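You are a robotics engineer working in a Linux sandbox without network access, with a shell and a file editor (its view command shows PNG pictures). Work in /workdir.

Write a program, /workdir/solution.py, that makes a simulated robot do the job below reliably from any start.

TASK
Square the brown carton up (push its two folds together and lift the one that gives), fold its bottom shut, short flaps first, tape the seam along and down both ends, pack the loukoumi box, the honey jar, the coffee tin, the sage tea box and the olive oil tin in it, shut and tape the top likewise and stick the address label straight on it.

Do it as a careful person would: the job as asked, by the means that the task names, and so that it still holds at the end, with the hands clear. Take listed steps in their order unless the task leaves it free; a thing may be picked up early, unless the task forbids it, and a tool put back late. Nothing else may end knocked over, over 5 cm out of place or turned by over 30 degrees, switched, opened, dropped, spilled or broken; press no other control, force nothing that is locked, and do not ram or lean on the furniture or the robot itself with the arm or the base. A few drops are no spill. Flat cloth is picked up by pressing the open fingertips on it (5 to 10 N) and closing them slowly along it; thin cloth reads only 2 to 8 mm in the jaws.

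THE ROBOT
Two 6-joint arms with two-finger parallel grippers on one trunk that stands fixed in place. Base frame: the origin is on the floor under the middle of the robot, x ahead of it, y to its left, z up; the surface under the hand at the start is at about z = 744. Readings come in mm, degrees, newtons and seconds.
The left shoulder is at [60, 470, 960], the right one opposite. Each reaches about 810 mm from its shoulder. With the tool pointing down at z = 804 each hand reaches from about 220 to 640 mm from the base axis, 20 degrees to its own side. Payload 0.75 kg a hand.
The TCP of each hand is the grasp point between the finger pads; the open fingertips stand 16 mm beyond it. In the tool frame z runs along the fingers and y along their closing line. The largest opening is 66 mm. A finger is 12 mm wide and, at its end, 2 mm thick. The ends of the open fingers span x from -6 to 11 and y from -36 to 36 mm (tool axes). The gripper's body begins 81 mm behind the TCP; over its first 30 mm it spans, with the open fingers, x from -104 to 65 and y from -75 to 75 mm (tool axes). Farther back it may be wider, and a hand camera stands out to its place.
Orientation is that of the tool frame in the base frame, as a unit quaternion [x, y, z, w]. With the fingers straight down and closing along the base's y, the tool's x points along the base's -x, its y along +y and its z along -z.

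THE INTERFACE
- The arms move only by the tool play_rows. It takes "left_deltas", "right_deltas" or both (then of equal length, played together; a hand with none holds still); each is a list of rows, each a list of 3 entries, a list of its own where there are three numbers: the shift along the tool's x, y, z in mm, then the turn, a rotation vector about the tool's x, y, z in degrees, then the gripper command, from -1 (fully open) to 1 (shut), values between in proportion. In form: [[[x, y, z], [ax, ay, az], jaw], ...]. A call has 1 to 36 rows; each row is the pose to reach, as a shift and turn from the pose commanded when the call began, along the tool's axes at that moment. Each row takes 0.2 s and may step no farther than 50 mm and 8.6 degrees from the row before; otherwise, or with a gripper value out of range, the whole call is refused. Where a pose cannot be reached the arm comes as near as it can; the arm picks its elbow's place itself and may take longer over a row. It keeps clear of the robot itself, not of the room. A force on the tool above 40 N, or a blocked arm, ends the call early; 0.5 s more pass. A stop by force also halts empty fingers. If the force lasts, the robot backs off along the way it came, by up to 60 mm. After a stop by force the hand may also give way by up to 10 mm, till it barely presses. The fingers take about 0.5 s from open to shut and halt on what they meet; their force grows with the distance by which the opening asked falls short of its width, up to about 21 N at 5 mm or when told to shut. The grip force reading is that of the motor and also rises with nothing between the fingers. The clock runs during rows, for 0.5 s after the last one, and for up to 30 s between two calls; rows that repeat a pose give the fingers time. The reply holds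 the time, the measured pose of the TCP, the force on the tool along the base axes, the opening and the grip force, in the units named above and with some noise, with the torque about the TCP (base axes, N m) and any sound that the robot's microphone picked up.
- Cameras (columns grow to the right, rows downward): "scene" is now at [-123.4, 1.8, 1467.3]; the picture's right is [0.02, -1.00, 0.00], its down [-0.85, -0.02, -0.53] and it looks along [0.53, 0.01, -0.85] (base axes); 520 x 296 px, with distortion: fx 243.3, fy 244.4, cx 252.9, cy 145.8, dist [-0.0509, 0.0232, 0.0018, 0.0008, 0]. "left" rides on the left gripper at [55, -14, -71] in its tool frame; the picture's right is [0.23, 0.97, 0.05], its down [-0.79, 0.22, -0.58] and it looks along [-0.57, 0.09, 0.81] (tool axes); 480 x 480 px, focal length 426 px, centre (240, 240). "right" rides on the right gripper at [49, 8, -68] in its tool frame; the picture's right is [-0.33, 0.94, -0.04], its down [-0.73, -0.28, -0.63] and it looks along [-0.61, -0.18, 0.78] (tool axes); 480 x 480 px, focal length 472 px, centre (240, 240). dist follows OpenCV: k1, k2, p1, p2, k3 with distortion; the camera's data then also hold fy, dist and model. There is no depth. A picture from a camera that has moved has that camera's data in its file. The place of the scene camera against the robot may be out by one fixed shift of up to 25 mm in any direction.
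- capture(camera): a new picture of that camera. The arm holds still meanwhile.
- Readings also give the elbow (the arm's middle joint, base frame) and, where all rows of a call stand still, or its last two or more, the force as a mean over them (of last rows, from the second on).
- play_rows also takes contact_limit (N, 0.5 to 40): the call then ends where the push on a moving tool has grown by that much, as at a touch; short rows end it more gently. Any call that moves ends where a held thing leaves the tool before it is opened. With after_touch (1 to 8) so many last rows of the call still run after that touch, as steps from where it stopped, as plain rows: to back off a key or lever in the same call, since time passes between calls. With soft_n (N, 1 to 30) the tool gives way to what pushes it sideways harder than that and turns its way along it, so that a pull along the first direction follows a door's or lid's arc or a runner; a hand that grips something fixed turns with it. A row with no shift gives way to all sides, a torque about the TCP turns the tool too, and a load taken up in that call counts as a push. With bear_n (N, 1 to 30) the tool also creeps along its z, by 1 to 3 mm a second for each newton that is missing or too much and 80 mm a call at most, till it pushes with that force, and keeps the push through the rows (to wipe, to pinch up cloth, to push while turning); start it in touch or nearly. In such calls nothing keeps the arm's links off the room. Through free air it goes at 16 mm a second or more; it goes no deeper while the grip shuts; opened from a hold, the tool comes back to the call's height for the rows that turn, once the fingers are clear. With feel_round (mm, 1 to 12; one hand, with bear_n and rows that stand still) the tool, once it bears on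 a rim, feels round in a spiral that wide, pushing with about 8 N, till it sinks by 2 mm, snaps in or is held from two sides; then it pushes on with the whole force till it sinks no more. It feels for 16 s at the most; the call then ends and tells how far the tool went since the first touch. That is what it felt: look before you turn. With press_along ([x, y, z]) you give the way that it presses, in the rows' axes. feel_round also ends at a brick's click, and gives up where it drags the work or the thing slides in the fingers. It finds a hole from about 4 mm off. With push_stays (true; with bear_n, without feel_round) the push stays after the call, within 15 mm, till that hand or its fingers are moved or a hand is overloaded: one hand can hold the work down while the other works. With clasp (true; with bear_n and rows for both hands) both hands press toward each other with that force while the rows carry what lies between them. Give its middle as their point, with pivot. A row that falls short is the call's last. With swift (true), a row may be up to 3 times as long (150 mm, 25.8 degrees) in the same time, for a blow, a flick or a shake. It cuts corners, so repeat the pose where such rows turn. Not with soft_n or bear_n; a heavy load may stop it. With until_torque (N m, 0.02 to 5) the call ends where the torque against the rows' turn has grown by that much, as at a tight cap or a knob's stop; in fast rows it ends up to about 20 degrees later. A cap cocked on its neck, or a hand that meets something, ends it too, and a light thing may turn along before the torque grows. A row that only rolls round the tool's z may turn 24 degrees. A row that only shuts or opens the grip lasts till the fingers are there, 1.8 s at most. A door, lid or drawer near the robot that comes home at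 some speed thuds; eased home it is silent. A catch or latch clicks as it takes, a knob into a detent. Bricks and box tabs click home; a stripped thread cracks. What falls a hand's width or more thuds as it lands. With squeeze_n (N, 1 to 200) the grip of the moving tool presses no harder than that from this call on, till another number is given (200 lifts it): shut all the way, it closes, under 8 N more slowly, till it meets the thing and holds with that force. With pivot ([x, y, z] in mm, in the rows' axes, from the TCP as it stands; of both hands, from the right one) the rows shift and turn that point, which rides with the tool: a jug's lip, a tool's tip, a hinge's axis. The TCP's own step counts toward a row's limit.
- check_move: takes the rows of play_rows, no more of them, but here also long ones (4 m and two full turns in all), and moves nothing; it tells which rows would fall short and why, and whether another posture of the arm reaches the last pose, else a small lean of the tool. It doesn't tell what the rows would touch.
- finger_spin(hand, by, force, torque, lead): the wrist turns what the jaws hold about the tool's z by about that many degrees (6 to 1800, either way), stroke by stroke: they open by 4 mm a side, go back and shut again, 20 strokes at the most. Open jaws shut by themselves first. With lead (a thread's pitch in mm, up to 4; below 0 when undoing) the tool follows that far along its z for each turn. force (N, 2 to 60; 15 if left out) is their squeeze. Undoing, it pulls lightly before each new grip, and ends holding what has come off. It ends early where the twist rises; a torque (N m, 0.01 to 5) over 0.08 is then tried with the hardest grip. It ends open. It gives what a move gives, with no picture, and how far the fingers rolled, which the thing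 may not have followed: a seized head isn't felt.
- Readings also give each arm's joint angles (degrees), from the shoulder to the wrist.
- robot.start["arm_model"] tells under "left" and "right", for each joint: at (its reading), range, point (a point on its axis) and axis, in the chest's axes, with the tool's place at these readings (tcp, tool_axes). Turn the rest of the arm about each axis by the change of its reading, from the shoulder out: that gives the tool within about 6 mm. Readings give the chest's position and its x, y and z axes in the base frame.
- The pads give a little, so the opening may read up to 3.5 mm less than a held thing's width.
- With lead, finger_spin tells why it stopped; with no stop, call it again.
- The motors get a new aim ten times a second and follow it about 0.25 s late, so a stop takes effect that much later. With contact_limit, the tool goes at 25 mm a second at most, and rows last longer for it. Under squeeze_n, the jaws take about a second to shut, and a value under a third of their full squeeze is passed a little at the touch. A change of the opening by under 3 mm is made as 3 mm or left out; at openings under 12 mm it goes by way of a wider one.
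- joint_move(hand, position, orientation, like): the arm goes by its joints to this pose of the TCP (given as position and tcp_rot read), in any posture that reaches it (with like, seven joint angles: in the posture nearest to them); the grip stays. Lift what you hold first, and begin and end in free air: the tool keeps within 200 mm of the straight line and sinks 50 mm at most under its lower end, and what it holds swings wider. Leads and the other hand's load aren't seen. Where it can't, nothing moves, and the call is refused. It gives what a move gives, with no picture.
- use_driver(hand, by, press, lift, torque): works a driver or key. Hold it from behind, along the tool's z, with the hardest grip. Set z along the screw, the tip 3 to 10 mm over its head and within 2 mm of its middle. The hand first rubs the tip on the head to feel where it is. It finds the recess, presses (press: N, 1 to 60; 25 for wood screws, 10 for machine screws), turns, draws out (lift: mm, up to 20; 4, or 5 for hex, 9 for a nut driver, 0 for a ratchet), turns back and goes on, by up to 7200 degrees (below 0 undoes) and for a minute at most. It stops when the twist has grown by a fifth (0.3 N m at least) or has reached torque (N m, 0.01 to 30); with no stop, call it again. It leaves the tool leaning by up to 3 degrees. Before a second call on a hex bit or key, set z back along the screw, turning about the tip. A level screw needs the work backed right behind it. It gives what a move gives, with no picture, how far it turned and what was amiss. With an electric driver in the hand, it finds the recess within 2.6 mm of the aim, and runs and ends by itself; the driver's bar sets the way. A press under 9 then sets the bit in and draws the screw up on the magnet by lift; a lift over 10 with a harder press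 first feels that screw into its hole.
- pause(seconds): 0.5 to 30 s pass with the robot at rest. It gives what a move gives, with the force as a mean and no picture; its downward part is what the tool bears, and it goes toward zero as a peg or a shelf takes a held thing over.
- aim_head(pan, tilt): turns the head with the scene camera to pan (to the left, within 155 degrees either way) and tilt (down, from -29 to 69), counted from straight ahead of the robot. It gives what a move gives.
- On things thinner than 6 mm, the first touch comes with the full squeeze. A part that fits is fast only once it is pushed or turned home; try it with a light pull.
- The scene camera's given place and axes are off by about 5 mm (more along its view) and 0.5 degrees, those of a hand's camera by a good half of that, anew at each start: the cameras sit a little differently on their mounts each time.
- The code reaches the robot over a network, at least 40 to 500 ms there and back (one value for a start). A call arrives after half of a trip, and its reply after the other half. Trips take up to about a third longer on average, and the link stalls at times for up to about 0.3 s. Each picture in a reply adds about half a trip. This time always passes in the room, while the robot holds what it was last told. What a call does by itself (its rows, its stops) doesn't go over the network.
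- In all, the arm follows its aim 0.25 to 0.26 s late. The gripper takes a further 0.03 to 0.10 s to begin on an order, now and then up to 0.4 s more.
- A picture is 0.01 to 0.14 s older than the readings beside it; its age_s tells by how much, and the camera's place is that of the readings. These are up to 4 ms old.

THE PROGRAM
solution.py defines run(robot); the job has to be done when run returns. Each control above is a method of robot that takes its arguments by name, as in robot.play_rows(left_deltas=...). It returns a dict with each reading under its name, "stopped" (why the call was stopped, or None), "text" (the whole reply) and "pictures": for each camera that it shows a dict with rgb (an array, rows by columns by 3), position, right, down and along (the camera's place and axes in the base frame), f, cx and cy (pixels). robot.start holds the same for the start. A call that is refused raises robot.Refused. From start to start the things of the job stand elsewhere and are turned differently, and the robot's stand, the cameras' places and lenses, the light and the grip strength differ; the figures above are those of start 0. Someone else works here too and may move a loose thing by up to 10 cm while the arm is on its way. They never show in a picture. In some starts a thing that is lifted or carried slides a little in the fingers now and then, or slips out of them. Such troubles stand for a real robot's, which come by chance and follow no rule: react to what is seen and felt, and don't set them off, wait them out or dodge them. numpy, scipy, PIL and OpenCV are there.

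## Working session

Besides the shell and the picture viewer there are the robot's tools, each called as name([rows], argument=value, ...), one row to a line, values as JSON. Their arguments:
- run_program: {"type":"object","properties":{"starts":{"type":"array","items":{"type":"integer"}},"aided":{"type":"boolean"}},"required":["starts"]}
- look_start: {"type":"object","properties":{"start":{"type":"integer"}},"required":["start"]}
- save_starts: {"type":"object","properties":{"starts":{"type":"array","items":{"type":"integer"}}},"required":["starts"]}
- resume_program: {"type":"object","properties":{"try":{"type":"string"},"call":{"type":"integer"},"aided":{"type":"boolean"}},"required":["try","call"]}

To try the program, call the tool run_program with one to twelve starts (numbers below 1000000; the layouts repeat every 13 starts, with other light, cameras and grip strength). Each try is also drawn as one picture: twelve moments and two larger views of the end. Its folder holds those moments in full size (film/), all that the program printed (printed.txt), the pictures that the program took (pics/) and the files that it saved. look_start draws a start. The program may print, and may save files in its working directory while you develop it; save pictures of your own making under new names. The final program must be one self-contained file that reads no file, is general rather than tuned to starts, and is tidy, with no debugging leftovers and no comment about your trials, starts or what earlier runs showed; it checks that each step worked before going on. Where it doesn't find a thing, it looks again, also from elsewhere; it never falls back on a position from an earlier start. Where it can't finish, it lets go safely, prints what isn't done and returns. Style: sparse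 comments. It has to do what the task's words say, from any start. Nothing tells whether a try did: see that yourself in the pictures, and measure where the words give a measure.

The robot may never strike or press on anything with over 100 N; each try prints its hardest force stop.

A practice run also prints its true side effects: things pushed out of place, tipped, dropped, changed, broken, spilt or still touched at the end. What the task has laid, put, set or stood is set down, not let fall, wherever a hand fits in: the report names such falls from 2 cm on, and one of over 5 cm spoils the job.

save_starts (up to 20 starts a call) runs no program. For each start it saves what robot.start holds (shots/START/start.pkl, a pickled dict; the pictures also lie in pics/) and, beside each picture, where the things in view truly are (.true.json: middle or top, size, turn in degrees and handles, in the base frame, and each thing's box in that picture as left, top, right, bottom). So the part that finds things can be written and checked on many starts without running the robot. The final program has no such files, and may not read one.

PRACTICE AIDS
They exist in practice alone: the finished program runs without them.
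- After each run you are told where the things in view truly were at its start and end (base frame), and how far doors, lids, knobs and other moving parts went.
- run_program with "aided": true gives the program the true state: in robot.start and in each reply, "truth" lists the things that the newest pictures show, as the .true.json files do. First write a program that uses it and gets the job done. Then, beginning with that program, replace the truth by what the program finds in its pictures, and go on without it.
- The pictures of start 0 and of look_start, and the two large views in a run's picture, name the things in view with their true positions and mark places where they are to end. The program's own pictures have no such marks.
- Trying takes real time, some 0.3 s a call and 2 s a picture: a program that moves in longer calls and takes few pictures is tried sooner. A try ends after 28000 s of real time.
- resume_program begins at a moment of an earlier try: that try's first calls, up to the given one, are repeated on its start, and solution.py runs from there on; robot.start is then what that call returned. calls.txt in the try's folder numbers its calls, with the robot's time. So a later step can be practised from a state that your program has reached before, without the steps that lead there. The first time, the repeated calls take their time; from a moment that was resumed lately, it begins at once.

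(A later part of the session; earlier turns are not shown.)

run_program(starts=[209,204,202,205], aided=true)

```text
start 209: the program ran to its end; ended at 1589 s after 673 calls; force stops 0; side effects: none; picture: runs/127_start209/film.png
truly, at the start (base frame, mm): brown carton middle [457.0, -129.0, 734.0], turned -91.0 degrees; loukoumi box middle [330.0, 147.0, 750.0], turned -108.0 degrees; brown carton inside top [412.0, -129.0, 816.0], turned -91.0 degrees; honey jar middle [419.0, 130.0, 764.0], turned -179.0 degrees; coffee tin middle [550.0, 115.0, 766.0], turned -69.0 degrees; sage tea box middle [400.0, 317.0, 768.0], turned -157.0 degrees; olive oil tin middle [270.0, 275.0, 766.0], turned 2.0 degrees; address label middle [519.0, 220.0, 808.0], turned -86.0 degrees; brown carton front bottom flap middle [365.0, -128.0, 734.0], turned to 0.0 degrees (shut 90.0, open 0.0); brown carton left bottom flap middle [370.0, -88.0, 741.0], turned to 0.0 degrees (shut 90.0, open 0.0); brown carton left wall middle [458.0, -89.0, 741.0], turned to 2.0 degrees (shut 90.0, open 0.0); brown carton back bottom flap middle [363.0, -288.0, 744.0], turned to 0.0 degrees (shut 90.0, open 0.0); brown carton back wall middle [454.0, -289.0, 744.0], turned to 178.0 degrees (shut 90.0, open 0.0); brown carton front top flap middle [548.0, -131.0, 734.0], turned to 0.0 degrees (shut 90.0, open 0.0); brown carton left top flap middle [545.0, -91.0, 741.0], turned to 0.0 degrees (shut 90.0, open 0.0); brown carton back top flap middle [545.0, -291.0, 744.0], turned to 0.0 degrees (shut 90.0, open 0.0)
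truly, at the end (base frame, mm): address label middle [359.0, -146.0, 838.0], turned 176.0 degrees; red tape gun middle [483.0, -536.0, 761.0], turned -32.0 degrees; notched rail middle [350.0, 729.0, 767.0], turned -42.0 degrees; notched rail middle [375.0, 757.0, 767.0], turned -42.0 degrees; brown carton back top flap middle [352.0, -144.0, 835.0], turned to 90.2 degrees (shut 90.0, open 0.0); brown carton front top flap middle [434.0, -149.0, 835.0], turned to 90.2 degrees (shut 90.0, open 0.0); wind shield middle [401.0, 785.0, 782.0], turned -42.0 degrees; slotted rack middle [375.0, 757.0, 743.0], turned -42.0 degrees; brown carton back wall middle [311.0, -141.0, 785.0], turned to 90.3 degrees (shut 90.0, open 0.0); label feeder middle [545.0, 222.0, 770.0], turned -86.0 degrees
truly, parts that move: brown carton front bottom flap turns from 90 (shut) to 0 (open) degrees: 0 at the start, -3.6 to 90.3 on the way, 90 at the end; brown carton left bottom flap turns from 90 (shut) to 0 (open) degrees: 0 at the start, 0 to 116.2 on the way, 89.7 at the end; brown carton left wall turns from 90 (shut) to 0 (open) degrees: 2 at the start, 2 to 100.9 on the way, 89.7 at the end; brown carton back bottom flap turns from 90 (shut) to 0 (open) degrees: 0 at the start, -6 to 90.3 on the way, 90 at the end; brown carton back wall turns from 90 (shut) to 0 (open) degrees: 178 at the start, 79.1 to 178 on the way, 90.3 at the end; brown carton front top flap turns from 90 (shut) to 0 (open) degrees: 0 at the start, -1.4 to 90.3 on the way, 90.2 at the end; brown carton left top flap turns from 90 (shut) to 0 (open) degrees: 0 at the start, 0 to 99.1 on the way, 89.9 at the end; brown carton back top flap turns from 90 (shut) to 0 (open) degrees: 0 at the start, -11.8 to 90.3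 on the way, 90.2 at the end

start 204: the program ran to its end; ended at 1889 s after 715 calls; force stops 0; side effects: none; picture: runs/127_start204/film.png
truly, at the start (base frame, mm): brown carton middle [413.0, -163.0, 732.0], turned -124.0 degrees; loukoumi box middle [318.0, 124.0, 748.0], turned -92.0 degrees; brown carton inside top [375.0, -139.0, 814.0], turned -124.0 degrees; honey jar middle [311.0, 305.0, 764.0], turned -83.0 degrees; coffee tin middle [536.0, 244.0, 764.0], turned 155.0 degrees; sage tea box middle [414.0, 277.0, 767.0], turned 136.0 degrees; olive oil tin middle [404.0, 88.0, 764.0], turned -55.0 degrees; address label middle [573.0, 97.0, 805.0], turned -100.0 degrees; brown carton front bottom flap middle [336.0, -113.0, 732.0], turned to 0.0 degrees (shut 90.0, open 0.0); brown carton left bottom flap middle [362.0, -81.0, 739.0], turned to 0.0 degrees (shut 90.0, open 0.0); brown carton left wall middle [435.0, -130.0, 739.0], turned to 2.0 degrees (shut 90.0, open 0.0); brown carton back bottom flap middle [248.0, -246.0, 742.0], turned to 0.0 degrees (shut 90.0, open 0.0); brown carton back wall middle [324.0, -296.0, 742.0], turned to 178.0 degrees (shut 90.0, open 0.0); brown carton left top flap middle [508.0, -178.0, 739.0], turned to 0.0 degrees (shut 90.0, open 0.0); brown carton front top flap middle [489.0, -214.0, 732.0], turned to 0.0 degrees (shut 90.0, open 0.0); brown carton back top flap middle [400.0, -347.0, 742.0], turned to 0.0 degrees (shut 90.0, open 0.0)
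truly, at the end (base frame, mm): address label middle [400.0, -151.0, 835.0], turned 175.0 degrees; red tape gun middle [432.0, -578.0, 759.0], turned 55.0 degrees; brown carton right wall middle [355.0, -268.0, 783.0], turned to 89.6 degrees (shut 90.0, open 0.0); brown carton back top flap middle [324.0, -143.0, 833.0], turned to 90.2 degrees (shut 90.0, open 0.0); brown carton front top flap middle [406.0, -149.0, 833.0], turned to 90.2 degrees (shut 90.0, open 0.0); notched rail middle [487.0, 734.0, 762.0], turned -6.0 degrees; brown carton back wall middle [283.0, -140.0, 783.0], turned to 90.4 degrees (shut 90.0, open 0.0); notched rail middle [491.0, 769.0, 762.0], turned -6.0 degrees
truly, parts that move: brown carton front bottom flap turns from 90 (shut) to 0 (open) degrees: 0 at the start, -3.4 to 90.3 on the way, 90 at the end; brown carton left bottom flap turns from 90 (shut) to 0 (open) degrees: 0 at the start, 0 to 119.2 on the way, 89.8 at the end; brown carton left wall turns from 90 (shut) to 0 (open) degrees: 2 at the start, 2 to 106.9 on the way, 89.6 at the end; brown carton back bottom flap turns from 90 (shut) to 0 (open) degrees: 0 at the start, -11.9 to 90.3 on the way, 90 at the end; brown carton back wall turns from 90 (shut) to 0 (open) degrees: 178 at the start, 73.1 to 178 on the way, 90.4 at the end; brown carton left top flap turns from 90 (shut) to 0 (open) degrees: 0 at the start, 0 to 98.8 on the way, 89.9 at the end; brown carton front top flap turns from 90 (shut) to 0 (open) degrees: 0 at the start, -3.1 to 90.3 on the way, 90.2 at the end; brown carton back top flap turns from 90 (shut) to 0 (open) degrees: 0 at the start, -9.1 to 90.3 on the way, 90.2 at the end

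start 202: the program ran to its end; ended at 1594 s after 668 calls; force stops 0; side effects: none; picture: runs/127_start202/film.png
truly, at the start (base frame, mm): brown carton middle [368.0, -202.0, 742.0], turned -94.0 degrees; loukoumi box middle [457.0, -18.0, 758.0], turned -104.0 degrees; brown carton inside top [324.0, -199.0, 824.0], turned -94.0 degrees; honey jar middle [342.0, 134.0, 773.0], turned -47.0 degrees; coffee tin middle [450.0, 245.0, 779.0], turned -13.0 degrees; sage tea box middle [356.0, 223.0, 776.0], turned 66.0 degrees; olive oil tin middle [518.0, 182.0, 779.0], turned -124.0 degrees; address label middle [563.0, 23.0, 816.0], turned -103.0 degrees; label feeder middle [588.0, 18.0, 778.0], turned -103.0 degrees; brown carton left bottom flap middle [284.0, -156.0, 749.0], turned to 0.0 degrees (shut 90.0, open 0.0); brown carton left wall middle [371.0, -162.0, 749.0], turned to 2.0 degrees (shut 90.0, open 0.0); brown carton front bottom flap middle [277.0, -195.0, 742.0], turned to 0.0 degrees (shut 90.0, open 0.0); brown carton left top flap middle [459.0, -169.0, 749.0], turned to 0.0 degrees (shut 90.0, open 0.0); brown carton front top flap middle [460.0, -209.0, 742.0], turned to 0.0 degrees (shut 90.0, open 0.0); brown carton back bottom flap middle [265.0, -355.0, 752.0], turned to 0.0 degrees (shut 90.0, open 0.0); brown carton back wall middle [356.0, -362.0, 752.0], turned to 178.0 degrees (shut 90.0, open 0.0)
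truly, at the end (base frame, mm): address label middle [325.0, -175.0, 846.0], turned 176.0 degrees; red tape gun middle [351.0, -620.0, 769.0], turned 29.0 degrees; brown carton right wall middle [354.0, -297.0, 793.0], turned to 89.3 degrees (shut 90.0, open 0.0); brown carton back top flap middle [321.0, -174.0, 843.0], turned to 90.2 degrees (shut 90.0, open 0.0); brown carton front top flap middle [403.0, -178.0, 843.0], turned to 90.2 degrees (shut 90.0, open 0.0); notched rail middle [584.0, 620.0, 771.0], turned -13.0 degrees; brown carton back wall middle [281.0, -171.0, 793.0], turned to 90.7 degrees (shut 90.0, open 0.0); notched rail middle [592.0, 652.0, 771.0], turned -13.0 degrees; wind shield middle [599.0, 685.0, 784.0], turned -13.0 degrees; slotted rack middle [592.0, 652.0, 750.0], turned -13.0 degrees; brown carton left top flap middle [368.0, -95.0, 840.0], turned to 89.9 degrees (shut 90.0, open 0.0)
truly, parts that move: brown carton left bottom flap turns from 90 (shut) to 0 (open) degrees: 0 at the start, 0 to 116.9 on the way, 89.7 at the end; brown carton left wall turns from 90 (shut) to 0 (open) degrees: 2 at the start, 2 to 99.7 on the way, 89.3 at the end; brown carton front bottom flap turns from 90 (shut) to 0 (open) degrees: 0 at the start, -4.2 to 90.3 on the way, 90 at the end; brown carton left top flap turns from 90 (shut) to 0 (open) degrees: 0 at the start, 0 to 99.7 on the way, 89.9 at the end; brown carton front top flap turns from 90 (shut) to 0 (open) degrees: 0 at the start, -1.1 to 90.3 on the way, 90.2 at the end; brown carton back bottom flap turns from 90 (shut) to 0 (open) degrees: 0 at the start, -12 to 90.3 on the way, 90.1 at the end; brown carton back wall turns from 90 (shut) to 0 (open) degrees: 178 at the start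, 80.3 to 178 on the way, 90.7 at the end; brown carton back top flap turns from 90 (shut) to 0 (open) degrees: 0 at the start, -11.2 to 90.3 on the way, 90.2 at the end

start 205: the program ran to its end; ended at 2029 s after 832 calls; force stops 2, the hardest at 40 N; side effects: none; picture: runs/127_start205/film.png
truly, at the start (base frame, mm): brown carton middle [498.0, -147.0, 745.0], turned -95.0 degrees; loukoumi box middle [347.0, 160.0, 761.0], turned 122.0 degrees; brown carton inside top [454.0, -144.0, 827.0], turned -95.0 degrees; honey jar middle [489.0, 50.0, 773.0], turned -56.0 degrees; coffee tin middle [473.0, 127.0, 780.0], turned 110.0 degrees; sage tea box middle [418.0, 274.0, 780.0], turned 180.0 degrees; olive oil tin middle [611.0, 225.0, 780.0], turned -10.0 degrees; address label middle [663.0, 129.0, 818.0], turned -106.0 degrees; brown carton left bottom flap middle [415.0, -100.0, 752.0], turned to 0.0 degrees (shut 90.0, open 0.0); brown carton front bottom flap middle [407.0, -139.0, 745.0], turned to 0.0 degrees (shut 90.0, open 0.0); brown carton back bottom flap middle [393.0, -299.0, 754.0], turned to 0.0 degrees (shut 90.0, open 0.0); brown carton left wall middle [502.0, -107.0, 752.0], turned to 2.0 degrees (shut 90.0, open 0.0); brown carton back wall middle [484.0, -307.0, 754.0], turned to 178.0 degrees (shut 90.0, open 0.0); brown carton left top flap middle [589.0, -115.0, 752.0], turned to 0.0 degrees (shut 90.0, open 0.0); brown carton front top flap middle [589.0, -155.0, 745.0], turned to 0.0 degrees (shut 90.0, open 0.0); brown carton back top flap middle [575.0, -315.0, 754.0], turned to 0.0 degrees (shut 90.0, open 0.0)
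truly, at the end (base frame, mm): address label middle [429.0, -173.0, 848.0], turned 177.0 degrees; notched rail middle [383.0, 711.0, 777.0], turned -26.0 degrees; brown carton back top flap middle [429.0, -177.0, 846.0], turned to 90.2 degrees (shut 90.0, open 0.0); notched rail middle [400.0, 744.0, 777.0], turned -26.0 degrees; red tape gun middle [579.0, -520.0, 772.0], turned -10.0 degrees; brown carton back wall middle [388.0, -175.0, 795.0], turned to 92.4 degrees (shut 90.0, open 0.0); slotted rack middle [400.0, 744.0, 753.0], turned -26.0 degrees; wind shield middle [416.0, 777.0, 791.0], turned -26.0 degrees; brown carton front top flap middle [511.0, -173.0, 846.0], turned to 90.2 degrees (shut 90.0, open 0.0)
truly, parts that move: brown carton left bottom flap turns from 90 (shut) to 0 (open) degrees: 0 at the start, 0 to 118.6 on the way, 89.7 at the end; brown carton front bottom flap turns from 90 (shut) to 0 (open) degrees: 0 at the start, -3.7 to 90.3 on the way, 90.2 at the end; brown carton back bottom flap turns from 90 (shut) to 0 (open) degrees: 0 at the start, -6 to 90.3 on the way, 90 at the end; brown carton left wall turns from 90 (shut) to 0 (open) degrees: 2 at the start, 2 to 100.1 on the way, 87.6 at the end; brown carton back wall turns from 90 (shut) to 0 (open) degrees: 178 at the start, 79.9 to 178 on the way, 92.4 at the end; brown carton left top flap turns from 90 (shut) to 0 (open) degrees: 0 at the start, 0 to 99.5 on the way, 89.9 at the end; brown carton front top flap turns from 90 (shut) to 0 (open) degrees: 0 at the start, -1.2 to 90.3 on the way, 90.2 at the end; brown carton back top flap turns from 90 (shut) to 0 (open) degrees: 0 at the start, -3.9 to 90.3 on the way, 90.2 at the end
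```

```bash
cd /workdir && ./after 127
```

```text
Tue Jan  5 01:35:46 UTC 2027
127
--- 202 (layout 7)
 dbg label 88 112 2 0 0 6
 dbg label 97 147 -2 0 0 0
== 668 end 1844s
--- 204 (layout 9)
343 TROUBLE confirm the honey jar has moved
== 358 seek honey jar 959s
415 TROUBLE bring_near a move ended early (stopped in row 5 (left hand): the held thing left the tool)
== 431 seek sage tea box 1123s
 dbg label 94 131 1 3 0 5
 dbg label 98 140 0 0 0 0
== 715 end 2041s
--- 205 (layout 10)
326 TROUBLE confirm the loukoumi box has moved
== 339 seek loukoumi box 921s
352 TROUBLE bring_near a move ended early (stopped in row 7 (left hand): the held thing left the tool)
== 366 seek loukoumi box 971s
408 TROUBLE pack a move ended early (stopped in row 5 (right hand): the force on the tool passed its limit at 40 N (the readings a
== 422 seek honey jar 1081s
437 TROUBLE pack a move ended early (stopped in row 5 (right hand): the force on the tool passed its limit at 40 N (the readings a
== 453 seek honey jar 1142s
550 TROUBLE bring_near a move ended early (stopped in row 5 (left hand): the held thing left the tool)
== 564 seek olive oil tin 1371s
 dbg label 91 133 2 -2 0 8
 dbg label 98 153 -5 1 -1 0
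== 832 end 2218s
--- 209 (layout 1)
 dbg label 97 143 -1 2 0 5
 dbg label 97 154 1 0 1 0
== 673 end 1781s
   in lou(75 23) y67 t0 z4 sag(13 39) y88 t0 z-0 oli(-58 42) y-55 t0 z4
   in lou(71 19) y78 t0 z6 sag(14 40) y-90 t0 z2 oli(-57 42) y-58 t0 z6
   in lou(73 18) y72 t0 z3 sag(12 38) y-90 t0 z0 oli(-61 43) y-53 t0 z3
   in lou(76 18) y76 t0 z7 sag(13 35) y89 t0 z3 oli(-55 42) y-59 t0 z7
```

```bash
cd /workdir && Q=1 ./lr 127:205 396 412 190; echo ...;  Q=1 ./lr 127:205 430 439 190; echo ...; Q=1 ./lr 127:205 461 470 190
```

```text
396 r p [477 -277 984] e [2.2 -0.9 3.1] q [38 23 80 -32 85 77] F [2 1 -6] w 66.0
 in lou(73 19) y72 t0 z3
 C 398 (461 -232 799) y-86 t0 o93 H[1 1 3 1] 0.90/232 err (0 1 0) y-0.2 o1 H[2 1 2 1]
== 398 pack honey jar 1039s
 T 399 honey jar 488 49 777 0.79/35 err 0 0 0 tilt 0
 chose r 4 of 36 score -6.2 gap 15.3 tilt 37 toward 144 [27 47 76 33 78 -130]
400 r p [484 50 880] e [-3.4 0.6 5.8] q [52 47 59 -10 37 24] F [-10 -13 1] w 66.0
 dbg still 86 165 0 0 -1
402 r p [486 46 829] e [-1.6 -3.1 -5.6] q [52 52 60 -12 32 25] F [-4 -5 3] w 66.0
 conf 403 -2 -1 0 0.90/80 true 0 0 0
404 r p [486 47 796] e [-0.4 -1.5 -3.3] q [52 55 60 -13 29 27] F [-8 -11 4] w 66.0
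405 r p [486 48 797] e [0 0 -2] q [52 55 60 -13 29 27] F [-10 -14 2] w 52.4
406 !! stopped in row 5 (right hand):  at 40 N
406 r p [482 43 808] e [65.2 205.6 -196.7] q [52 54 58 -11 35 24] F [4 5 -0] w 52.4
407 r p [483 44 806] e [0.6 0.8 -1.4] q [52 55 57 -11 36 24] F [-12 -15 1] w 52.4
408 r p [485 50 797] e [-0.7 1.7 -1.7] q [52 55 60 -12 29 26] F [2 2 2] w 52.4
408 TROUBLE pack a move ended early (stopped in row 5 (right hand):  at 40 N
 in lou(73 19) y72 t0 z3
== 409 let_go 1055s
410 l p [328 481 1040] e [-2.3 0.8 -0.5] q [-4 -17 112 3 85 -3] F [0 -0 -2] w 66.0
411 l p [328 481 1040] e [-2.3 0.8 -0.5] q [-4 -17 112 3 85 -3] F [-1 0 -2] w 66.0
412 r p [487 49 797] e [0.6 1.1 -1.8] q [52 55 60 -13 29 27] F [2 3 2] w 64.3
...
 dbg still 96 170 0 1 -1
431 r p [489 49 835] e [1 -0.9 0.6] q [47 52 59 16 33 -17] F [1 2 4] w 64.3
 conf 432 -2 -1 0 0.95/70 true 0 -1 0
433 r p [486 47 796] e [-0.5 -1.8 -3.1] q [47 55 60 17 29 -19] F [-5 -6 5] w 64.3
434 r p [487 49 796] e [-0.2 -0.4 -3.1] q [48 55 60 17 28 -19] F [-6 -7 4] w 52.4
435 !! stopped in row 5 (right hand):  at 40 N
435 r p [482 43 815] e [64.9 204.6 -189.2] q [48 53 58 14 36 -16] F [-1 -0 -1] w 52.4
436 r p [484 39 814] e [2.4 -3.7 -0.7] q [47 53 58 14 36 -16] F [8 8 -6] w 52.4
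437 r p [490 44 796] e [3 -5.2 -2.9] q [47 55 60 16 29 -18] F [1 1 2] w 52.4
437 TROUBLE pack a move ended early (stopped in row 5 (right hand):  at 40 N
 in
== 438 let_go 1108s
439 l p [331 480 1040] e [0.7 0 -0.3] q [-3 -17 112 3 84 -3] F [8 -0 2] w 66.0
...
 dbg still 86 262 0 0 0
462 l p [490 44 835] e [-2.1 -2.4 -0.8] q [38 44 70 26 44 -50] F [0 -1 4] w 66.0
 conf 463 -1 1 0 0.93/96 true 0 0 0
464 l p [492 48 800] e [0.8 0.4 -0.2] q [38 47 72 28 40 -52] F [-1 1 3] w 66.0
465 l p [492 48 798] e [0.5 0.8 -2.5] q [38 47 72 28 40 -52] F [3 -2 3] w 52.4
466 l p [417 29 894] e [1.6 4.2 -6.3] q [43 34 77 28 52 -58] F [12 -11 -6] w 52.4
467 l p [414 25 872] e [-0.8 0.2 -2.3] q [44 36 78 29 48 -60] F [2 -1 2] w 52.4
468 l p [414 24 801] e [-1 -1.4 0.8] q [44 43 81 34 40 -67] F [0 -0 2] w 52.4
469 l p [415 23 800] e [0.4 -1.7 0.6] q [44 43 80 34 40 -67] F [1 -2 2] w 65.3
470 l p [416 25 904] e [1.3 -0.2 3.6] q [44 33 76 27 52 -58] F [1 -2 -6] w 65.3
 chose l 0 of 1 score -5.2 gap 166.9 tilt 0 toward -180 [-3 -17 112 0 85 -3]
```

```bash
cd /workdir && cat src/pack.py
```

```text
# ---------------------------------------------------------------- packing

# Each thing's place in the carton (along, across), and the heading, tilt and sideways lean with which the hand fits in.
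LAYOUT = {"loukoumi box": (75, 17, 78, 26, 18),
          "honey jar": (-72, -39, 230, 33, 0),
          "coffee tin": (8, -40, 232, 32, 0),
          "sage tea box": (12, 36, 90, 27, 0),
          "olive oil tin": (-57, 37, 123, 27, 0)}


def grip(thing, tilt, toward, lean=0):
    """The way down to a grip near the thing's top; with a lean, the thing is turned into its place on one edge."""
    flat = turn_z(toward)
    M = rot(flat[:, 0], -lean)
    middle = thing.p + (np.abs(M @ flat)[2] - Z) @ thing.size / 2 * Z
    way = Way(middle + (thing.size[2] / 2 - 5 - 0.0022 * tilt ** 2) * M[:, 2], M @ leaning(tilt, toward))
    beside = Way(way.p + flat @ vec(-0.7 * lean, lean, 0), turn_z(-1.1 * lean) @ way.R)
    return [back(beside, 0, 75), back(beside, 0, 35 - 1.6 * lean), way]


def carrying(thing, there, tilt, start, turn, height, lean=0):
    """The path that takes a thing there, with its foot at this height between."""
    take, put = grip(thing, tilt, start), grip(there, tilt, start + turn, lean)
    a, b = take[-1].p, put[0].p
    level = a[2] + height - thing.p[2] + thing.size[2] / 2
    over = [Way(vec(*(a + t * (b - a))[:2], level), grip(there, tilt, start + t * turn, t * t * lean)[0].R)
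            for t in np.linspace(0, 1, 7)]
    return take + over + put


def righting(thing, there, start, turn, tilt, roll):
    """The path that takes a toppled thing whose top is toward the heading start, and stands it there."""
    def way(t, up):
        M = turn_z(start + t * turn) @ turn_y(-90 * t)
        return Way(thing.p + t * (there.p - thing.p) + up * Z + M @ vec(12, 0, max(0, 25 - thing.size[2] / 2)),
                   M @ leaning(tilt, 180, roll))

    over = [way(t, 105) for t in np.linspace(0, 1, 7)]
    return [way(0, up) for up in (90, 58, 0)] + over + [way(1, up) for up in (75, 35, 1)]


class Packing(Handling):
    def carry(self, arm, thing, plan, width, gape, release):
        (ways, q), boxes = plan, self.carton.boxes() + [thing.box()]
        self.park(self.other(arm), boxes)
        self.travel(arm, q[0], boxes, jaw_for(gape))
        self.check_carton()
        self.move(arm, ways[1], step=10, free=True)
        off = self.confirm(arm, thing)
        self.moved.add(thing.name)
        ways = [Way(w.p + off, w.R) for w in ways[:3]] + ways[3:]
        self.move(arm, back(ways[2], 0, 25), ways[2], step=9)
        self.grasp(arm, thing.name, width, 8, 10 if "box" in thing.name else 15)
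        try:
            self.move(arm, *ways[3:-3], step=20, free=True)
            self.move(arm, ways[-3], step=12, free=True)
            self.move(arm, *ways[-2:], step=9)
            expect(arm.width > width - 9, f"the {thing.name} has slipped out")
            expect(arm.p[2] < arm.aim.p[2] + 14, f"the {thing.name} does not go down")
        except Trouble:
            if arm.width > width - 9:
                k = min(range(3, len(ways) - 3), key=lambda k: norm(ways[k].p - arm.p))
                self.move(arm, *ways[k - (k == 3):1:-1], step=12)
            raise
        self.jaws(arm, jaw_for(release), squeeze_n=200)
        self.move(arm, back(ways[-1], 0, 35), ways[-3], ways[-4], step=14)

    def berth(self, thing):
        """The thing at its place in the carton, and the hand's tilt, heading and lean there."""
        c, (s, n, toward, tilt, lean) = self.carton, LAYOUT[thing.name]
        changes = grid((-4, 0, 4), (-8, -4, 0, 4, 8), (-8, -4, 0, 4, 8))
        floor = vec(*c.middle[:2], self.table + 6 + thing.size[2] / 2)
        kinds = [(thing.at(floor + c.R @ vec(s, 0, n + a), 0), tilt + d, c.yaw + toward + b, lean)
                 for a, b, d in changes]
        options = [[back(grip(*kind)[0], 0, up) for up in range(85, -76, -32)] for kind in kinds]
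        ways, _ = self.choose(self.right, options, c.boxes(), min(66, thing.size[1] + 20),
                              np.abs(changes) @ [0.4, 0.1, 0.1] * (1 + lean / 3), room=8, least=-8, mate=False)
        return kinds[options.index(ways)]

    def plan_packing(self, thing, there, tilt, toward, lean):
        options = [carrying(thing, there, tilt, start, (toward - start) % 360 - around, self.table + 205, lean)
                   for start in thing.yaw + np.arange(0, 360, 20 if thing.round else 180) for around in (0, 360)]
        return self.choose(self.right, options, [self.carton.boxes()] * 9 + [[]] * 4, 66, mate=False, room=8, least=3)

    def handovers(self, thing, berth):
        """Free places within both hands' reach from which the right hand can pack this thing."""
        spots, places = [], []
        for x, y in product(range(240, 560, 25), range(-150, 180, 25)):
            p = vec(x, y, thing.p[2] - 1)
            room = min(self.room_at(p), distance(p, self.carton.boxes()) - 45) - thing.size[0] / 2
            if room > 8:
                spots.append((max(norm(p - shoulder(hand)) for hand in SIDE) - 2 * min(room, 45), *p))
        for (cost, *p), yaw in product(sorted(spots)[:40], range(0, 180, 180 if thing.round else 20)):
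            with suppress(Trouble):
                self.plan_packing(thing.at(p, yaw), *berth)
                places.append((thing.at(p, yaw), 0.03 * cost - self.rating[0]))
            if len(places) > (8 if thing.round else 30):
                break
        return places

    def draw_out(self, thing):
        """Takes a hemmed-in thing by one end and draws it along the table into the open."""
        arm, boxes, box = self.left, self.carton.boxes(), thing.box()
        rim, u = np.vstack([box.rim(), box.rim() + 50 * Z]), box.R[:, 0]

        def room(shift):
            gaps = [distance(rim + t * shift, self.obstacles() + boxes).min() for t in np.linspace(0, 1, 6)]
            return min(gaps[-1], self.table_at(box.p + shift) - 30) * (min(gaps) >= min(gaps[0] - 1, 8))

        shift = max((far * turn_z(a)[:, 0] for a in range(0, 360, 15) for far in (20, 35, 50)), key=room)
        kinds, options = grid((0, 15, 30, 45), (0, 180), (-.7, -.4, .4, .7), (0, -12, 12), (0, -.55, .55)), []
        for tilt, turn, end, lean, aside in kinds:
            way = grip(thing, tilt, thing.yaw + turn)[2]
            off = box.R @ vec(end * box.half[0], aside * (33 - box.half[1]), 0)
            options.append([Way(way.p + off + t * shift + up * Z, rot(u, lean) @ way.R)
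                            for t, up in ((0, 75), (0, 50), (0, 25), (0, 0), (1, 2), (1, 75))])
        ways, q = self.choose(arm, options, boxes, 66, np.abs(kinds) @ [0.02, 0, 3, 0.2, 3],
                              room=8, least=-1.5, mate=False)
        self.park(self.right, boxes)
        self.travel(arm, q[0], boxes + [box], OPEN)
        self.check_thing(thing.name)
        self.move(arm, ways[2], step=10, free=True)
        self.move(arm, ways[3], step=8)
        self.grasp(arm, thing.name, thing.size[1], 8, 6)
        self.move(arm, ways[4], step=6)
        self.jaws(arm, OPEN, squeeze_n=200)
        self.move(arm, ways[5])
        self.things[thing.name] = thing.at(thing.p + shift, thing.yaw)
        self.confirm(arm, self.things[thing.name], 99)
        self.park(arm, boxes + [self.things[thing.name].box()])

    def bring_near(self, thing, berth):
        boxes, places, plans = self.carton.boxes(), self.handovers(thing, berth), []
        expect(places, f"there is no place from which to pack the {thing.name}")
        sides = [0] if thing.round or thing.size[0] > 60 else [0, 90]
        for arm, tilt, side, play in product(self.arms, (12, 28, 42, 56, 70), sides, (26, 11)):
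            width = thing.size[0 if side else 1]
            gape = min(width + play, 66)
            skews = [0] if thing.round or gape < width + 20 else [0, -20, 20]
            starts = list(product(thing.yaw + side + np.arange(0, 360, 15 if thing.round else 180), skews))
            ends = [(there, there.yaw + side + k, cost) for there, cost in places
                    for k in range(0, 360, 30 if thing.round else 180)]
            with suppress(Trouble):
                takes = [grip(thing, tilt, start + skew) for start, skew in starts]
                costs = np.array([0.4 * abs(skew) for _, skew in starts])
                start = sum(starts[takes.index(self.choose(arm, takes, boxes, gape, costs, 10, 1, False)[0])])
                merit = self.rating[0] - 0.1 * tilt + 0.3 * (gape - width)
                if all(merit > plan[0] for plan in plans):
                    paths = [carrying(thing, there, tilt, start, wrap(end - start), self.table + 100)
                             for there, end, _ in ends]
                    plan = self.choose(arm, paths, boxes, gape, np.array([e[2] for e in ends]), 10, 1, False)
                    plans.append((merit + self.rating[0], arm, plan, ends[paths.index(plan[0])][0], width, gape))
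        if not plans:
            expect(not thing.round, f"there is no way to fetch the {thing.name}")
            return self.draw_out(thing)
        _, arm, plan, there, width, gape = max(plans, key=lambda p: p[0])
        self.carry(arm, thing, plan, width, gape, gape)
        self.moved.discard(self.note(there.at(there.p + Z, there.yaw)).name)
        self.park(self.left, boxes)

    def stand_again(self, thing, berth):
        boxes, side, plans = self.carton.boxes(), 90 * (thing.size[1] > thing.size[2]), []
        ends = [(there, there.yaw + side + k, cost) for there, cost in self.handovers(thing.upright(), berth)
                for k in range(0, 360, 30 if there.round else 180)]
        for arm, flip, tilt, roll in product(self.arms, (0, 180), (24, 34, 44, 54), (0, 180)):
            start = thing.yaw + flip
            paths = [righting(thing, there, start, wrap(end - start), tilt, roll) for there, end, _ in ends]
            with suppress(Trouble):
                plan = self.choose(arm, paths, boxes, 66, np.array([e[2] for e in ends]), 10, -3, False)
                merit = self.rating[0] - flip * (thing.name in CYLINDERS)
                plans.append((merit, arm, plan, ends[paths.index(plan[0])][0]))
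        if not plans:
            return self.draw_out(thing)
        _, arm, plan, there = max(plans, key=lambda p: p[0])
        self.carry(arm, thing, plan, thing.size[1], 66, 66)
        self.note(there.at(there.p + Z, there.yaw))

    def pack(self, name):
        """What the right hand can reach only at a stretch is brought nearer first."""
        for handled in range(5):
            thing = self.see_thing(name)
            del self.room[name]
            berth, plan = self.berth(thing.upright()), None
            if thing.toppled:
                self.stand_again(thing, berth)
                continue
            with suppress(Trouble):
                plan = self.plan_packing(thing, *berth)
            if plan and (handled or self.lenience or self.rating[0] > -7):
                return self.carry(self.right, thing, plan, thing.size[1], 66, thing.size[1] + 12)
            self.bring_near(thing, berth)
        raise Trouble(f"there is no way to pack the {name}")
```

```bash
cd /workdir && cat src/plan.py src/motion.py
```

```text
# ---------------------------------------------------------------- planning

class Box:
    def __init__(self, p, R, size, touch=0.0):
        """touch: how far up from their tips the fingers may meet it."""
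        self.p, self.R, self.half, self.touch = np.asarray(p, float), R, np.asarray(size, float) / 2, touch

    def rim(self):
        return self.p + (grid((-1, -.5, 0, .5, 1), (-1, 0, 1), [0]) * self.half) @ self.R.T


def touched(boxes, depth=15.0):
    return [Box(b.p, b.R, 2 * b.half, depth) for b in boxes]


def distance(p, boxes):
    return np.min([np.linalg.norm(np.maximum(np.abs((p - b.p) @ b.R) - b.half, 0), axis=-1) for b in boxes], 0)


PLATFORM = Box((-150, 0, 730), np.eye(3), (670, 1470, 266))    # with the margin that the robot keeps from it
STRIDE = vec(.6, .6, .5, .2, .25, .15)                          # checks for each degree that a joint turns
FINGER_LEVELS = vec(1, 8, 16, 25, 36, 48, 61, 78)
PALM = [(x, y, -86, 14) for x in (-10, 10) for y in (-62, -38, -13, 13, 38, 62)] + \
       [(x, y, z, 17) for x, z in ((-91, -112), (-72, -120)) for y in (-9, 9)] + \
       [(-48, 0, -125, 14), (-10, 0, -116, 32), (0, 0, -155, 36), (0, 0, -200, 30)]


def hand_balls(arm, width):
    """Balls that fill the hand and its load: tool-frame centre, radius and distance from the fingertips."""
    balls = []
    for h in FINGER_LEVELS:
        r, wide = min(1 + 0.15 * h, 10), 22 if h > 70 else 6 + 0.35 * h
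        balls += [(2 + x * (wide - r), y * (width / 2 + 0.1 * min(h, 61) + r), TIP - h, r, h)
                  for x in (-1, 1) for y in (-1, 1)]
    lens = arm.mount[0] - 11 * arm.mount[1][:, 2]
    rest = PALM + [(*lens, 15), (lens[0] - 20, lens[1], -86, 8)] + list(arm.held)
    return np.array(balls + [(*b, 999) for b in rest])


def arm_balls(arm, q, width):
    balls = hand_balls(arm, width)
    elbow, wrist, p, R = chain(arm.name, q)
    t = np.linspace(0.12, 1, 8)[:, None]
    elbow, wrist = elbow[..., None, :], wrist[..., None, :]
    centres = np.concatenate([p[..., None, :] + balls[:, :3] @ np.swapaxes(R, -1, -2), wrist + t * (elbow - wrist),
                              elbow + t[:6:2] * (shoulder(arm.name) - elbow)], -2)
    return centres + arm.trim[6:9], np.r_[balls[:, 3], [30] * 7, [45] * 4], np.r_[balls[:, 4], [999] * 11]


def leaning(tilt, toward, roll=0):
    """Tool axes: fingers tilted from straight down toward a heading, camera below them when not rolled."""
    return turn_z(toward) @ turn_y(180 - tilt) @ turn_z(roll)


def back(way, by, up=0.0, jaw=None):
    return Way(way.p - by * way.R[:, 2] + up * Z, way.R, jaw)


class Planner(Rig):
    leeway, lenience, whim, mishaps = 6.0, 0.0, 0.0, ()

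    def __init__(self, robot):
        super().__init__(robot)
        self.table, self.room = None, {}
        self.random = np.random.default_rng(0)

    def other(self, arm):
        return self.left if arm is self.right else self.right

    def obstacles(self):
        return sum(self.room.values(), [PLATFORM])

    def clearance(self, arm, q, boxes=(), width=None, mate=None):
        """The least gap between the arm at the postures q and the room, these boxes and the other arm."""
        (c, as_read), r, level = arm_balls(arm, np.array([q, q - arm.trim[:6]]), arm.width if width is None else width)
        c, as_read = np.float32([c, as_read - arm.trim[6:9]])    # the robot avoids its body by its readings
        gap = (c[..., 2] - r - self.table)[..., level > 30].min(-1)
        for centres, b in [(as_read, PLATFORM), *product([c], [*self.obstacles(), *boxes])]:
            d = np.abs((centres - b.p.astype(np.float32)) @ b.R.astype(np.float32)) - b.half.astype(np.float32)
            out = np.maximum(d, 0)
            d = np.sqrt(np.einsum("...i,...i", out, out)) - r
            gap = np.minimum(gap, d[..., level > b.touch].min(-1))
        if mate is not False:
            other = self.other(arm)
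            mate_q, mate_width = mate or (other.aim_q, other.width)
            k, s, _ = arm_balls(other, mate_q, mate_width)
            c, r, k, s = c[..., 8:, :], r[8:], k[..., 8:, :].astype(np.float32), s[8:]
            d = (c * c).sum(-1)[..., None] + (k * k).sum(-1)[..., None, :] - 2 * c @ np.swapaxes(k, -1, -2)
            gap = np.minimum(gap, ((np.sqrt(np.abs(d)) - s).min(-1) - r).min(-1) - 12)
        return gap

    def choose(self, arm, options, boxes=(), width=None, costs=0.0, room=15.0, least=2.0, mate=None, here=False):
        """The best of several paths of equal length, and its postures.

        boxes may hold one list for each waypoint; with here, the path goes on from the arm's present posture."""
        expect(options, f"there is no place for the {arm.name} hand")
        p, R = np.array([[w.p for w in o] for o in options]), np.array([[w.R for w in o] for o in options])
        q = postures(arm.name, p - arm.trim[6:9], R)
        run = np.concatenate([np.broadcast_to(arm.aim_q, q[:, :, :1].shape), q], 2)
        steps = np.abs(np.diff(run, axis=2)).max(-1)
        slack, bent, elbow = margin(q - arm.trim[:6]).min(-1), np.abs(q[..., 4]).min(-1), q[..., 2].min(-1)
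        score = 0.5 * np.minimum(slack - 10, 0) + 0.3 * np.minimum(bent - 25, 0) + 0.3 * np.minimum(elbow - 50, 0)
        score -= costs + 0.01 * steps.sum(-1) + 0.01 * np.abs(q[..., 3]).max(-1)
        score -= self.whim * self.random.exponential(size=len(options))
        score[(slack < 2.5) | (bent < 8) | (steps[..., 0 if here else 1:].max(-1, initial=0) > 75)] = -np.inf
        order = np.argsort(-score, axis=None)
        score, q = score.ravel(), q.reshape(-1, *q.shape[2:])
        order, best, nearest = order[np.isfinite(score[order])], (-np.inf, None), -np.inf
        for first in range(0, len(order), 40):
            batch = order[first:first + 40]
            if score[batch[0]] <= best[0]:
                break
            if len(boxes) and isinstance(boxes[0], list):
                mates = [mate and (np.atleast_2d(mate[0])[min(k, len(np.atleast_2d(mate[0])) - 1)], mate[1])
                         for k in range(len(boxes))]
                gap = np.min([self.clearance(arm, q[batch, k], b, width, mates[k]) for k, b in enumerate(boxes)], 0)
            else:
                gap = self.clearance(arm, q[batch], boxes, width, mate).min(-1)
            total = np.where(gap >= least - self.lenience, score[batch] + np.minimum(gap - room, 0), -np.inf)
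            nearest = max(nearest, gap.max())
            if total.max() > best[0]:
                best = total.max(), batch[total.argmax()], gap[total.argmax()]
        if best[1] is None:
            raise Trouble(f"there is no room for the {arm.name} hand ({nearest:.0f} mm)")
        self.rating = best[0], best[2]
        return options[best[1] % len(options)], q[best[1]]

    def route(self, arm, goal, boxes, width):
        """Postures that lead to the goal without a collision."""
        ends = np.array([arm.aim_q, goal])
        gaps = self.clearance(arm, ends, boxes, width)

        def advance(a, b, room):
            """The last free posture on the straight way from a to b."""
            path = np.linspace(a, b, int(np.abs(b - a) @ STRIDE) + 2)
            need = np.minimum(room, (gaps - 2 + room / 20 * np.abs(path[:, None] - ends) @ STRIDE).min(1))
            twist = np.cumsum(np.abs(path[:, 4]) < 10) * abs(path[1, 3] - path[0, 3])
            for k in range(0, len(path), 40):
                bad = (self.clearance(arm, path[k:k + 40], boxes, width) < need[k:k + 40]) | (twist[k:k + 40] > 18)
                if bad.any():
                    return path[max(k + bad.argmax() - 4, 0)]
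            return b

        def shortened(path, room):
            path = [path[0], *[q for a, b in zip(path, path[1:]) for q in np.linspace(a, b, 4)[1:]]]
            kept = [0]
            while kept[-1] < len(path) - 1:
                kept.append(next((k for k in range(len(path) - 1, kept[-1] + 1, -1)
                                  if advance(path[kept[-1]], path[k], room) is path[k]), kept[-1] + 1))
            return [path[k] for k in kept]

        for room, patience in ((25.0, 60), (14.0, 100), (6.0, 2000)):
            if advance(arm.aim_q, goal, room) is goal:
                return list(ends)
            trees = [[ends[0]]], [[ends[1]]]
            for n in range(patience):
                share = np.clip(self.random.random() + 0.25 * self.random.normal(size=6), 0, 1)
                detour = self.random.normal((-6, -18, 0, 0, 0, 0), (15, 15, 18, 25, 30, 25))
                aim = ends[0] + (goal - ends[0]) * share + min(0.4 + n / 30, 1.6) * detour
                aim = np.clip(aim, LIMITS[:, 0] + 8, LIMITS[:, 1] - 8)
                for tree in trees[::1 if n % 2 else -1]:
                    branch = min(tree, key=lambda b: norm((b[-1] - aim) * STRIDE))
                    aim = advance(branch[-1], aim, room)
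                    tree.append(branch + [aim])
                if trees[0][-1][-1] is trees[1][-1][-1]:
                    return shortened(shortened(trees[1][-1] + trees[0][-1][-2::-1], room)[::-1], room)
        raise Trouble(f"there is no free way for the {arm.name} arm")

    def travel(self, arm, goal, boxes=(), jaw=None, pace=1.0):
        """Goes to a posture by the joints, around what is in the way."""
        self.resume(arm)
        jaw = arm.aim.jaw if jaw is None else jaw
        corners = self.route(arm, goal, boxes, max(arm.width, 33 * (1 - jaw)))
        rows = [(arm.aim, arm.aim_q, arm.trail, arm.sent)]
        for a, b in zip(corners, corners[1:]):
            _, _, p, R = chain(arm.name, np.linspace(a, b, 21))
            turn = max(norm(logm(u.T @ v)) for u, v in zip(R, R[1:]))
            shift = np.linalg.norm(np.diff(p, axis=0), axis=1).max()
            n = max(20 * shift / 35, 20 * turn / 5.8, np.abs(b - a).max() / 9)
            for q in np.linspace(a, b, int(n / pace) + 2)[1:]:
                _, _, p, R = chain(arm.name, q)
                way = Way(p + arm.trim[6:9], R, jaw)
                trail = np.clip(rows[-1][2] + (q - rows[-1][1]) / 0.15, -1, 1)
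                rows.append((way, q, trail, arm.command(q, way, trail)))
        self.play({arm: rows}, {})
        if np.abs(arm.true_q - goal).max() > 30 or norm(arm.p - arm.aim.p) > 8 or norm(logm(arm.R.T @ arm.aim.R)) > 2.5:
            self.jump(arm, arm.aim.p, arm.aim.R, goal)
        arm.learn(0.5)

    def approach(self, arm, options, boxes=(), jaw=None, least=2.0, **how):
        """Chooses a path, if need be one that grazes something, and goes to its beginning; gives the rest of it."""
        width = None if jaw is None else 33 * (1 - jaw)
        try:
            ways, q = self.choose(arm, options, boxes, width, least=least, **how)
        except Trouble:
            ways, q = self.choose(arm, options, boxes, width, least=least - self.leeway, **how)
        self.travel(arm, q[0], boxes[0] if len(boxes) and isinstance(boxes[0], list) else boxes, jaw)
        return ways[1:]

    def withdraw(self, arm, boxes):
        """Backs the hand straight out of whatever it is in."""
        paths, aim = [], arm.aim
        for rise, swerve in [(90, 0), *product((66, 45, 20, 0, -9), (0, 30, -30))]:
            out = sind(rise) * Z - cosd(rise) * turn_z(swerve) @ aim.R[:, 2]
            ways, gaps = [], [self.clearance(arm, arm.aim_q, boxes)]
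            while gaps[-1] < 25 and len(ways) < 16:
                way = Way(aim.p + 14 * len(gaps) * out, aim.R)
                q = arm.solve(way.p, way.R, arm.aim_q, 2)
                if q is None:
                    break
                ways.append(way)
                gaps.append(self.clearance(arm, q, boxes))
            paths.append((sum(np.minimum(gaps, 3) - 3) + min(gaps[-1], 25) - abs(swerve) / 3, ways))
        self.move(arm, *max(paths, key=lambda path: path[0])[1], step=10)

    def start_both(self, plans, boxes, jaw):
        """Brings both hands to the beginnings of their paths; gives the rest of these."""
        for arm, (_, q) in plans.items():
            if self.clearance(arm, q[0]) < min(15, self.clearance(arm, q[0], mate=False)) and arm is self.left:
                self.park(self.right, boxes)
            self.travel(arm, q[0], boxes, jaw)
        return {arm: ways[1:] for arm, (ways, _) in plans.items()}

    def park(self, arm, boxes=(), jaw=None):
        home = Way(vec(330, 480 * arm.side, 1040), DOWN)
        if norm(arm.aim.p - home.p) > 1:
            self.approach(arm, [[home]], boxes, jaw)

    def face(self, arm, eye, target, boxes=()):
        """Points the hand's camera at the target from about this place."""
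        options, costs = [], []
        inward = unit((shoulder(arm.name) - eye) * [1, 1, 0])
        for shift in (0, 40, 80, 130, 200):
            for rise in (0, 50, -50):
                at = eye + shift * inward + rise * Z
                for roll in range(0, 360, 20):
                    R = frame(target - at, x=vec(.3, .9, .1)) @ turn_z(roll) @ arm.mount[1].T
                    options.append([Way(at - R @ arm.mount[0], R)])
                    costs.append(0.15 * (shift + abs(rise)))
        self.approach(arm, options, boxes, None if arm.held else OPEN, costs=np.array(costs), room=35, least=15)
        return arm


# ---------------------------------------------------------------- motion

class Trouble(Exception):
    """A step did not work."""


def expect(holds, otherwise):
    if not holds:
        raise Trouble(otherwise)


SAG = vec(0, .17, .09, .75, .48, 1.5)          # degrees per N m of the arm's own weight
GIVE = vec(.7, .25, .2, .9, .7, 2.5)           # degrees per N m of outer load
RUB = vec(.12, .31, .39, .25, .25, .25)        # degrees by which a joint trails
RUB_LOAD = vec(0, .065, .03, 0, 0, 0)
OPEN, SHUT, TIP = -1.0, 1.0, 16.0
DOWN = frame(-Z, x=-X)
NO_PUSH = np.zeros(3)


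def jaw_for(width):
    return float(np.clip(1 - width / 33.0, -1, 1))


class Way:
    """A waypoint: the TCP's true pose, the jaw command and the force to exert there."""

    def __init__(self, p, R, jaw=None, push=NO_PUSH):
        self.p, self.R, self.jaw, self.push = np.asarray(p, float), R, jaw, np.asarray(push, float)


def tip_at(point, R, jaw=None, push=NO_PUSH):
    return Way(point - TIP * R[:, 2], R, jaw, push)


class Arm:
    adrift = False  # DEV
    def __init__(self, name, start):
        self.name, self.side = name, SIDE[name]
        self.trim = np.zeros(len(SPREAD))
        self.read(start)
        camera, (p, R) = View(start["pictures"][name]), self.told
        self.mount = R.T @ (camera.p - p), R.T @ camera.R
        self.aim, self.aim_q = Way(self.p, self.R, OPEN), self.q.copy()
        self.sent, self.adrift, self.gripped = self.told, True, False
        self.trail, self.bias, self.rub = np.zeros(6), np.zeros(6), RUB.copy()
        self.load, self.load_at, self.push_at, self.held = 0.0, np.zeros(3), np.zeros(3), []

    def read(self, reply):
        n = self.name
        q = np.delete(reply[n + "_joint angles"], 2)
        _, _, p, R = chain(n, q)
        self.told = vec(*reply[n + "_position"]), Rotation.from_quat(reply[n + "_tcp_rot"]).as_matrix()
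        self.q = q + joint_step(n, q, np.r_[self.told[0] - p, logm(self.told[1] @ R.T)])
        self.true_q = self.q + joint_error(self.trim, own_weight(n, self.q))
        _, _, p, self.R = chain(n, self.true_q)
        self.p = p + self.trim[6:9]
        self.force, self.width = vec(*reply[n + "_ft_force"]), reply[n + "_grip_width"]

    @property
    def tip(self):
        return self.p + TIP * self.R[:, 2]

    def solve(self, p, R, near=None, slack=1.0):
        """The posture for this pose that is nearest to near, if it is within the limits."""
        qs = postures(self.name, p - self.trim[6:9], R)
        if near is not None:
            qs = sorted(qs, key=lambda q: np.abs(wrap(q - near)).sum())[:1]
        qs = [q for q in qs if margin(q - self.trim[:6]) >= slack]
        return qs[0] if qs else None

    def learn(self, share):
        """Makes up from now on for a share of what the joints have just missed their aim by."""
        gap = np.r_[self.aim.p - self.p, logm(self.aim.R @ self.R.T)]
        miss = np.clip(joint_step(self.name, self.q, gap), -1.2, 1.2)
        self.bias = np.clip(self.bias + share / 2 * miss, -1.2, 1.2)
        self.rub = np.clip(self.rub + share / 2 * miss * self.trail, 0, 1.5)

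    def command(self, q, way, trail):
        """The pose to ask for so that the soft joints come to rest at q."""
        weight = own_weight(self.name, q)
        outer = torques(self.name, q, way.p + way.R @ self.load_at, -self.load * Z)
        outer -= torques(self.name, q, way.p + way.R @ self.push_at, way.push)
        asked = q - joint_error(self.trim, weight) - SAG * weight - GIVE * outer + self.bias
        asked += (self.rub + RUB_LOAD * np.abs(weight + outer)) * trail
        return chain(self.name, np.clip(asked, LIMITS[:, 0] + 0.3, LIMITS[:, 1] - 0.3))[2:]


def stop_of(reply):
    return reply["stopped"] or next((key for key in reply if "out of reach" in key), None)


class Rig:
    def __init__(self, robot):
        self.robot = robot
        self.left, self.right = Arm("left", robot.start), Arm("right", robot.start)
        self.arms = (self.left, self.right)

    def call(self, name, **args):
        try:
            reply = getattr(self.robot, name)(**args)
        except self.robot.Refused as why:
            raise Trouble(f"{name} was refused: {why}")
        for arm in self.arms if "left_position" in reply else ():
            arm.read(reply)
            if stop_of(reply):
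                arm.sent, arm.adrift = arm.told, True
        return reply

    def jump(self, arm, p, R, q=None):
        """Goes by the joints, through free air."""
        q = arm.solve(p, R) if q is None else q
        if q is None:
            raise Trouble(f"a place is out of the {arm.name} hand's reach")
        way = Way(p, R, arm.aim.jaw)
        trail = np.clip(arm.trail + (q - arm.aim_q) / 0.15, -1, 1)
        self.send(arm, (way, q, trail, arm.command(q, way, trail)))

    def send(self, arm, row):
        _, q, _, (p, R) = row
        reply = self.call("joint_move", hand=arm.name, position=p.tolist(), like=np.insert(q, 2, 0).tolist(),
                          orientation=Rotation.from_matrix(R).as_quat().tolist())
        if not stop_of(reply):
            arm.aim, arm.aim_q, arm.trail, arm.sent, arm.adrift = *row, False
        self.check(reply, [arm])

    def resume(self, arm):
        """A stop leaves the commanded pose known only roughly, till a move by the joints sets it."""
        if arm.adrift:
            with suppress(Trouble):
                self.jump(arm, arm.aim.p, arm.aim.R, arm.aim_q)

    def check(self, reply, arms):
        if stop_of(reply):
            for arm in arms:
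                arm.aim, arm.aim_q = Way(arm.p, arm.R, arm.aim.jaw), arm.true_q
            raise Trouble(f"a move ended early ({stop_of(reply).split(';')[0]})")

    def move(self, arm, *ways, **how):
        self.move_both({arm: ways}, **how)

    def move_both(self, paths, step=25.0, turn=6.0, free=False, **options):
        """Straight lines through the waypoints, which the hands reach together; free: they end touching nothing."""
        for arm in paths:
            self.resume(arm)
        rows = {arm: [(arm.aim, arm.aim_q, arm.trail, arm.sent)] for arm in paths}
        for k in range(max(map(len, paths.values()))):
            legs = {arm: (rows[arm][-1][0], ways[min(k, len(ways) - 1)]) for arm, ways in paths.items()}
            n = max(max(norm(b.p - a.p) / step, norm(logm(a.R.T @ b.R)) / turn, norm(b.push - a.push) / 3, 1)
                    for a, b in legs.values())
            n = int(np.ceil(n - 1e-6))
            for arm, (a, b) in legs.items():
                spin = logm(a.R.T @ b.R)
                for t in np.arange(1, n + 1) / n:
                    way = Way(a.p + t * (b.p - a.p), a.R @ expm(t * spin), a.jaw if b.jaw is None else b.jaw,
                              a.push + t * (b.push - a.push))
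                    _, before, trail, _ = rows[arm][-1]
                    q = arm.solve(way.p, way.R, before)
                    if q is None or np.abs(q - before).max() > 45:
                        raise Trouble(f"a place is out of the {arm.name} hand's reach")
                    trail = np.clip(trail + (q - before) / 0.15, -1, 1)
                    rows[arm].append((way, q, trail, arm.command(q, way, trail)))
        self.play(rows, options)
        for arm in paths if free else ():
            arm.learn(0.85)

    def play(self, rows, options):
        k = 1
        while k < len(next(iter(rows.values()))):
            steps = [(r, r[k][3][0] - r[k - 1][3][0], logm(r[k - 1][3][1].T @ r[k][3][1])) for r in rows.values()]
            if all(norm(shift) < 48 and norm(turn) < 8.3 for _, shift, turn in steps):
                k += 1
                continue
            for r, shift, turn in steps:
                p, R = r[k - 1][3]
                r.insert(k, (*r[k][:3], (p + shift / 2, R @ expm(turn / 2))))
        total, first = len(next(iter(rows.values()))), 1
        while first < total:
            end = first + 1
            while end < min(total, first + 36) and all(
                    norm(logm(arm.sent[1].T @ r[end][3][1])) < 150 for arm, r in rows.items()):
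                end += 1
            deltas = {}
            for arm, r in rows.items():
                p0, R0 = arm.sent
                deltas[arm.name + "_deltas"] = [[(R0.T @ (p - p0)).tolist(), logm(R0.T @ R).tolist(), way.jaw]
                                                for way, _, _, (p, R) in r[first:end]]
            resting = {arm: (arm.aim, arm.aim_q, arm.trail, arm.sent) for arm in self.arms if not arm.adrift}
            reply = self.call("play_rows", **deltas, **options)
            gave = re.search(r"row (\d+).*held thing left", reply["stopped"] or "")
            if gave and not any(arm.gripped for arm in rows):
                # A flap that gives way between the fingers ends the call like a lost load.
                end = min(end, first + int(gave[1]))
                for arm, row in {**resting, **{arm: r[end - 1] for arm, r in rows.items()}}.items():
                    self.send(arm, row)
            else:
                for arm, r in rows.items():
                    arm.aim, arm.aim_q, arm.trail, sent = r[end - 1]
                    arm.sent = arm.told if stop_of(reply) else sent
                self.check(reply, rows)
            first = end

    def jaws(self, arm, jaw, rows=3, **options):
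        arm.gripped = False
        self.move(arm, *[Way(arm.aim.p, arm.aim.R, jaw, arm.aim.push)] * rows, **options)

    def grasp(self, arm, name, width, slack, squeeze=200):
        self.jaws(arm, SHUT, 7, squeeze_n=squeeze)
        expect(abs(arm.width - width) < slack, f"missed the {name}")
        arm.gripped = True

    def look(self, arm=None):
        camera = arm.name if arm else "scene"
        return View(self.call("capture", camera=camera)["pictures"][camera], arm)
```

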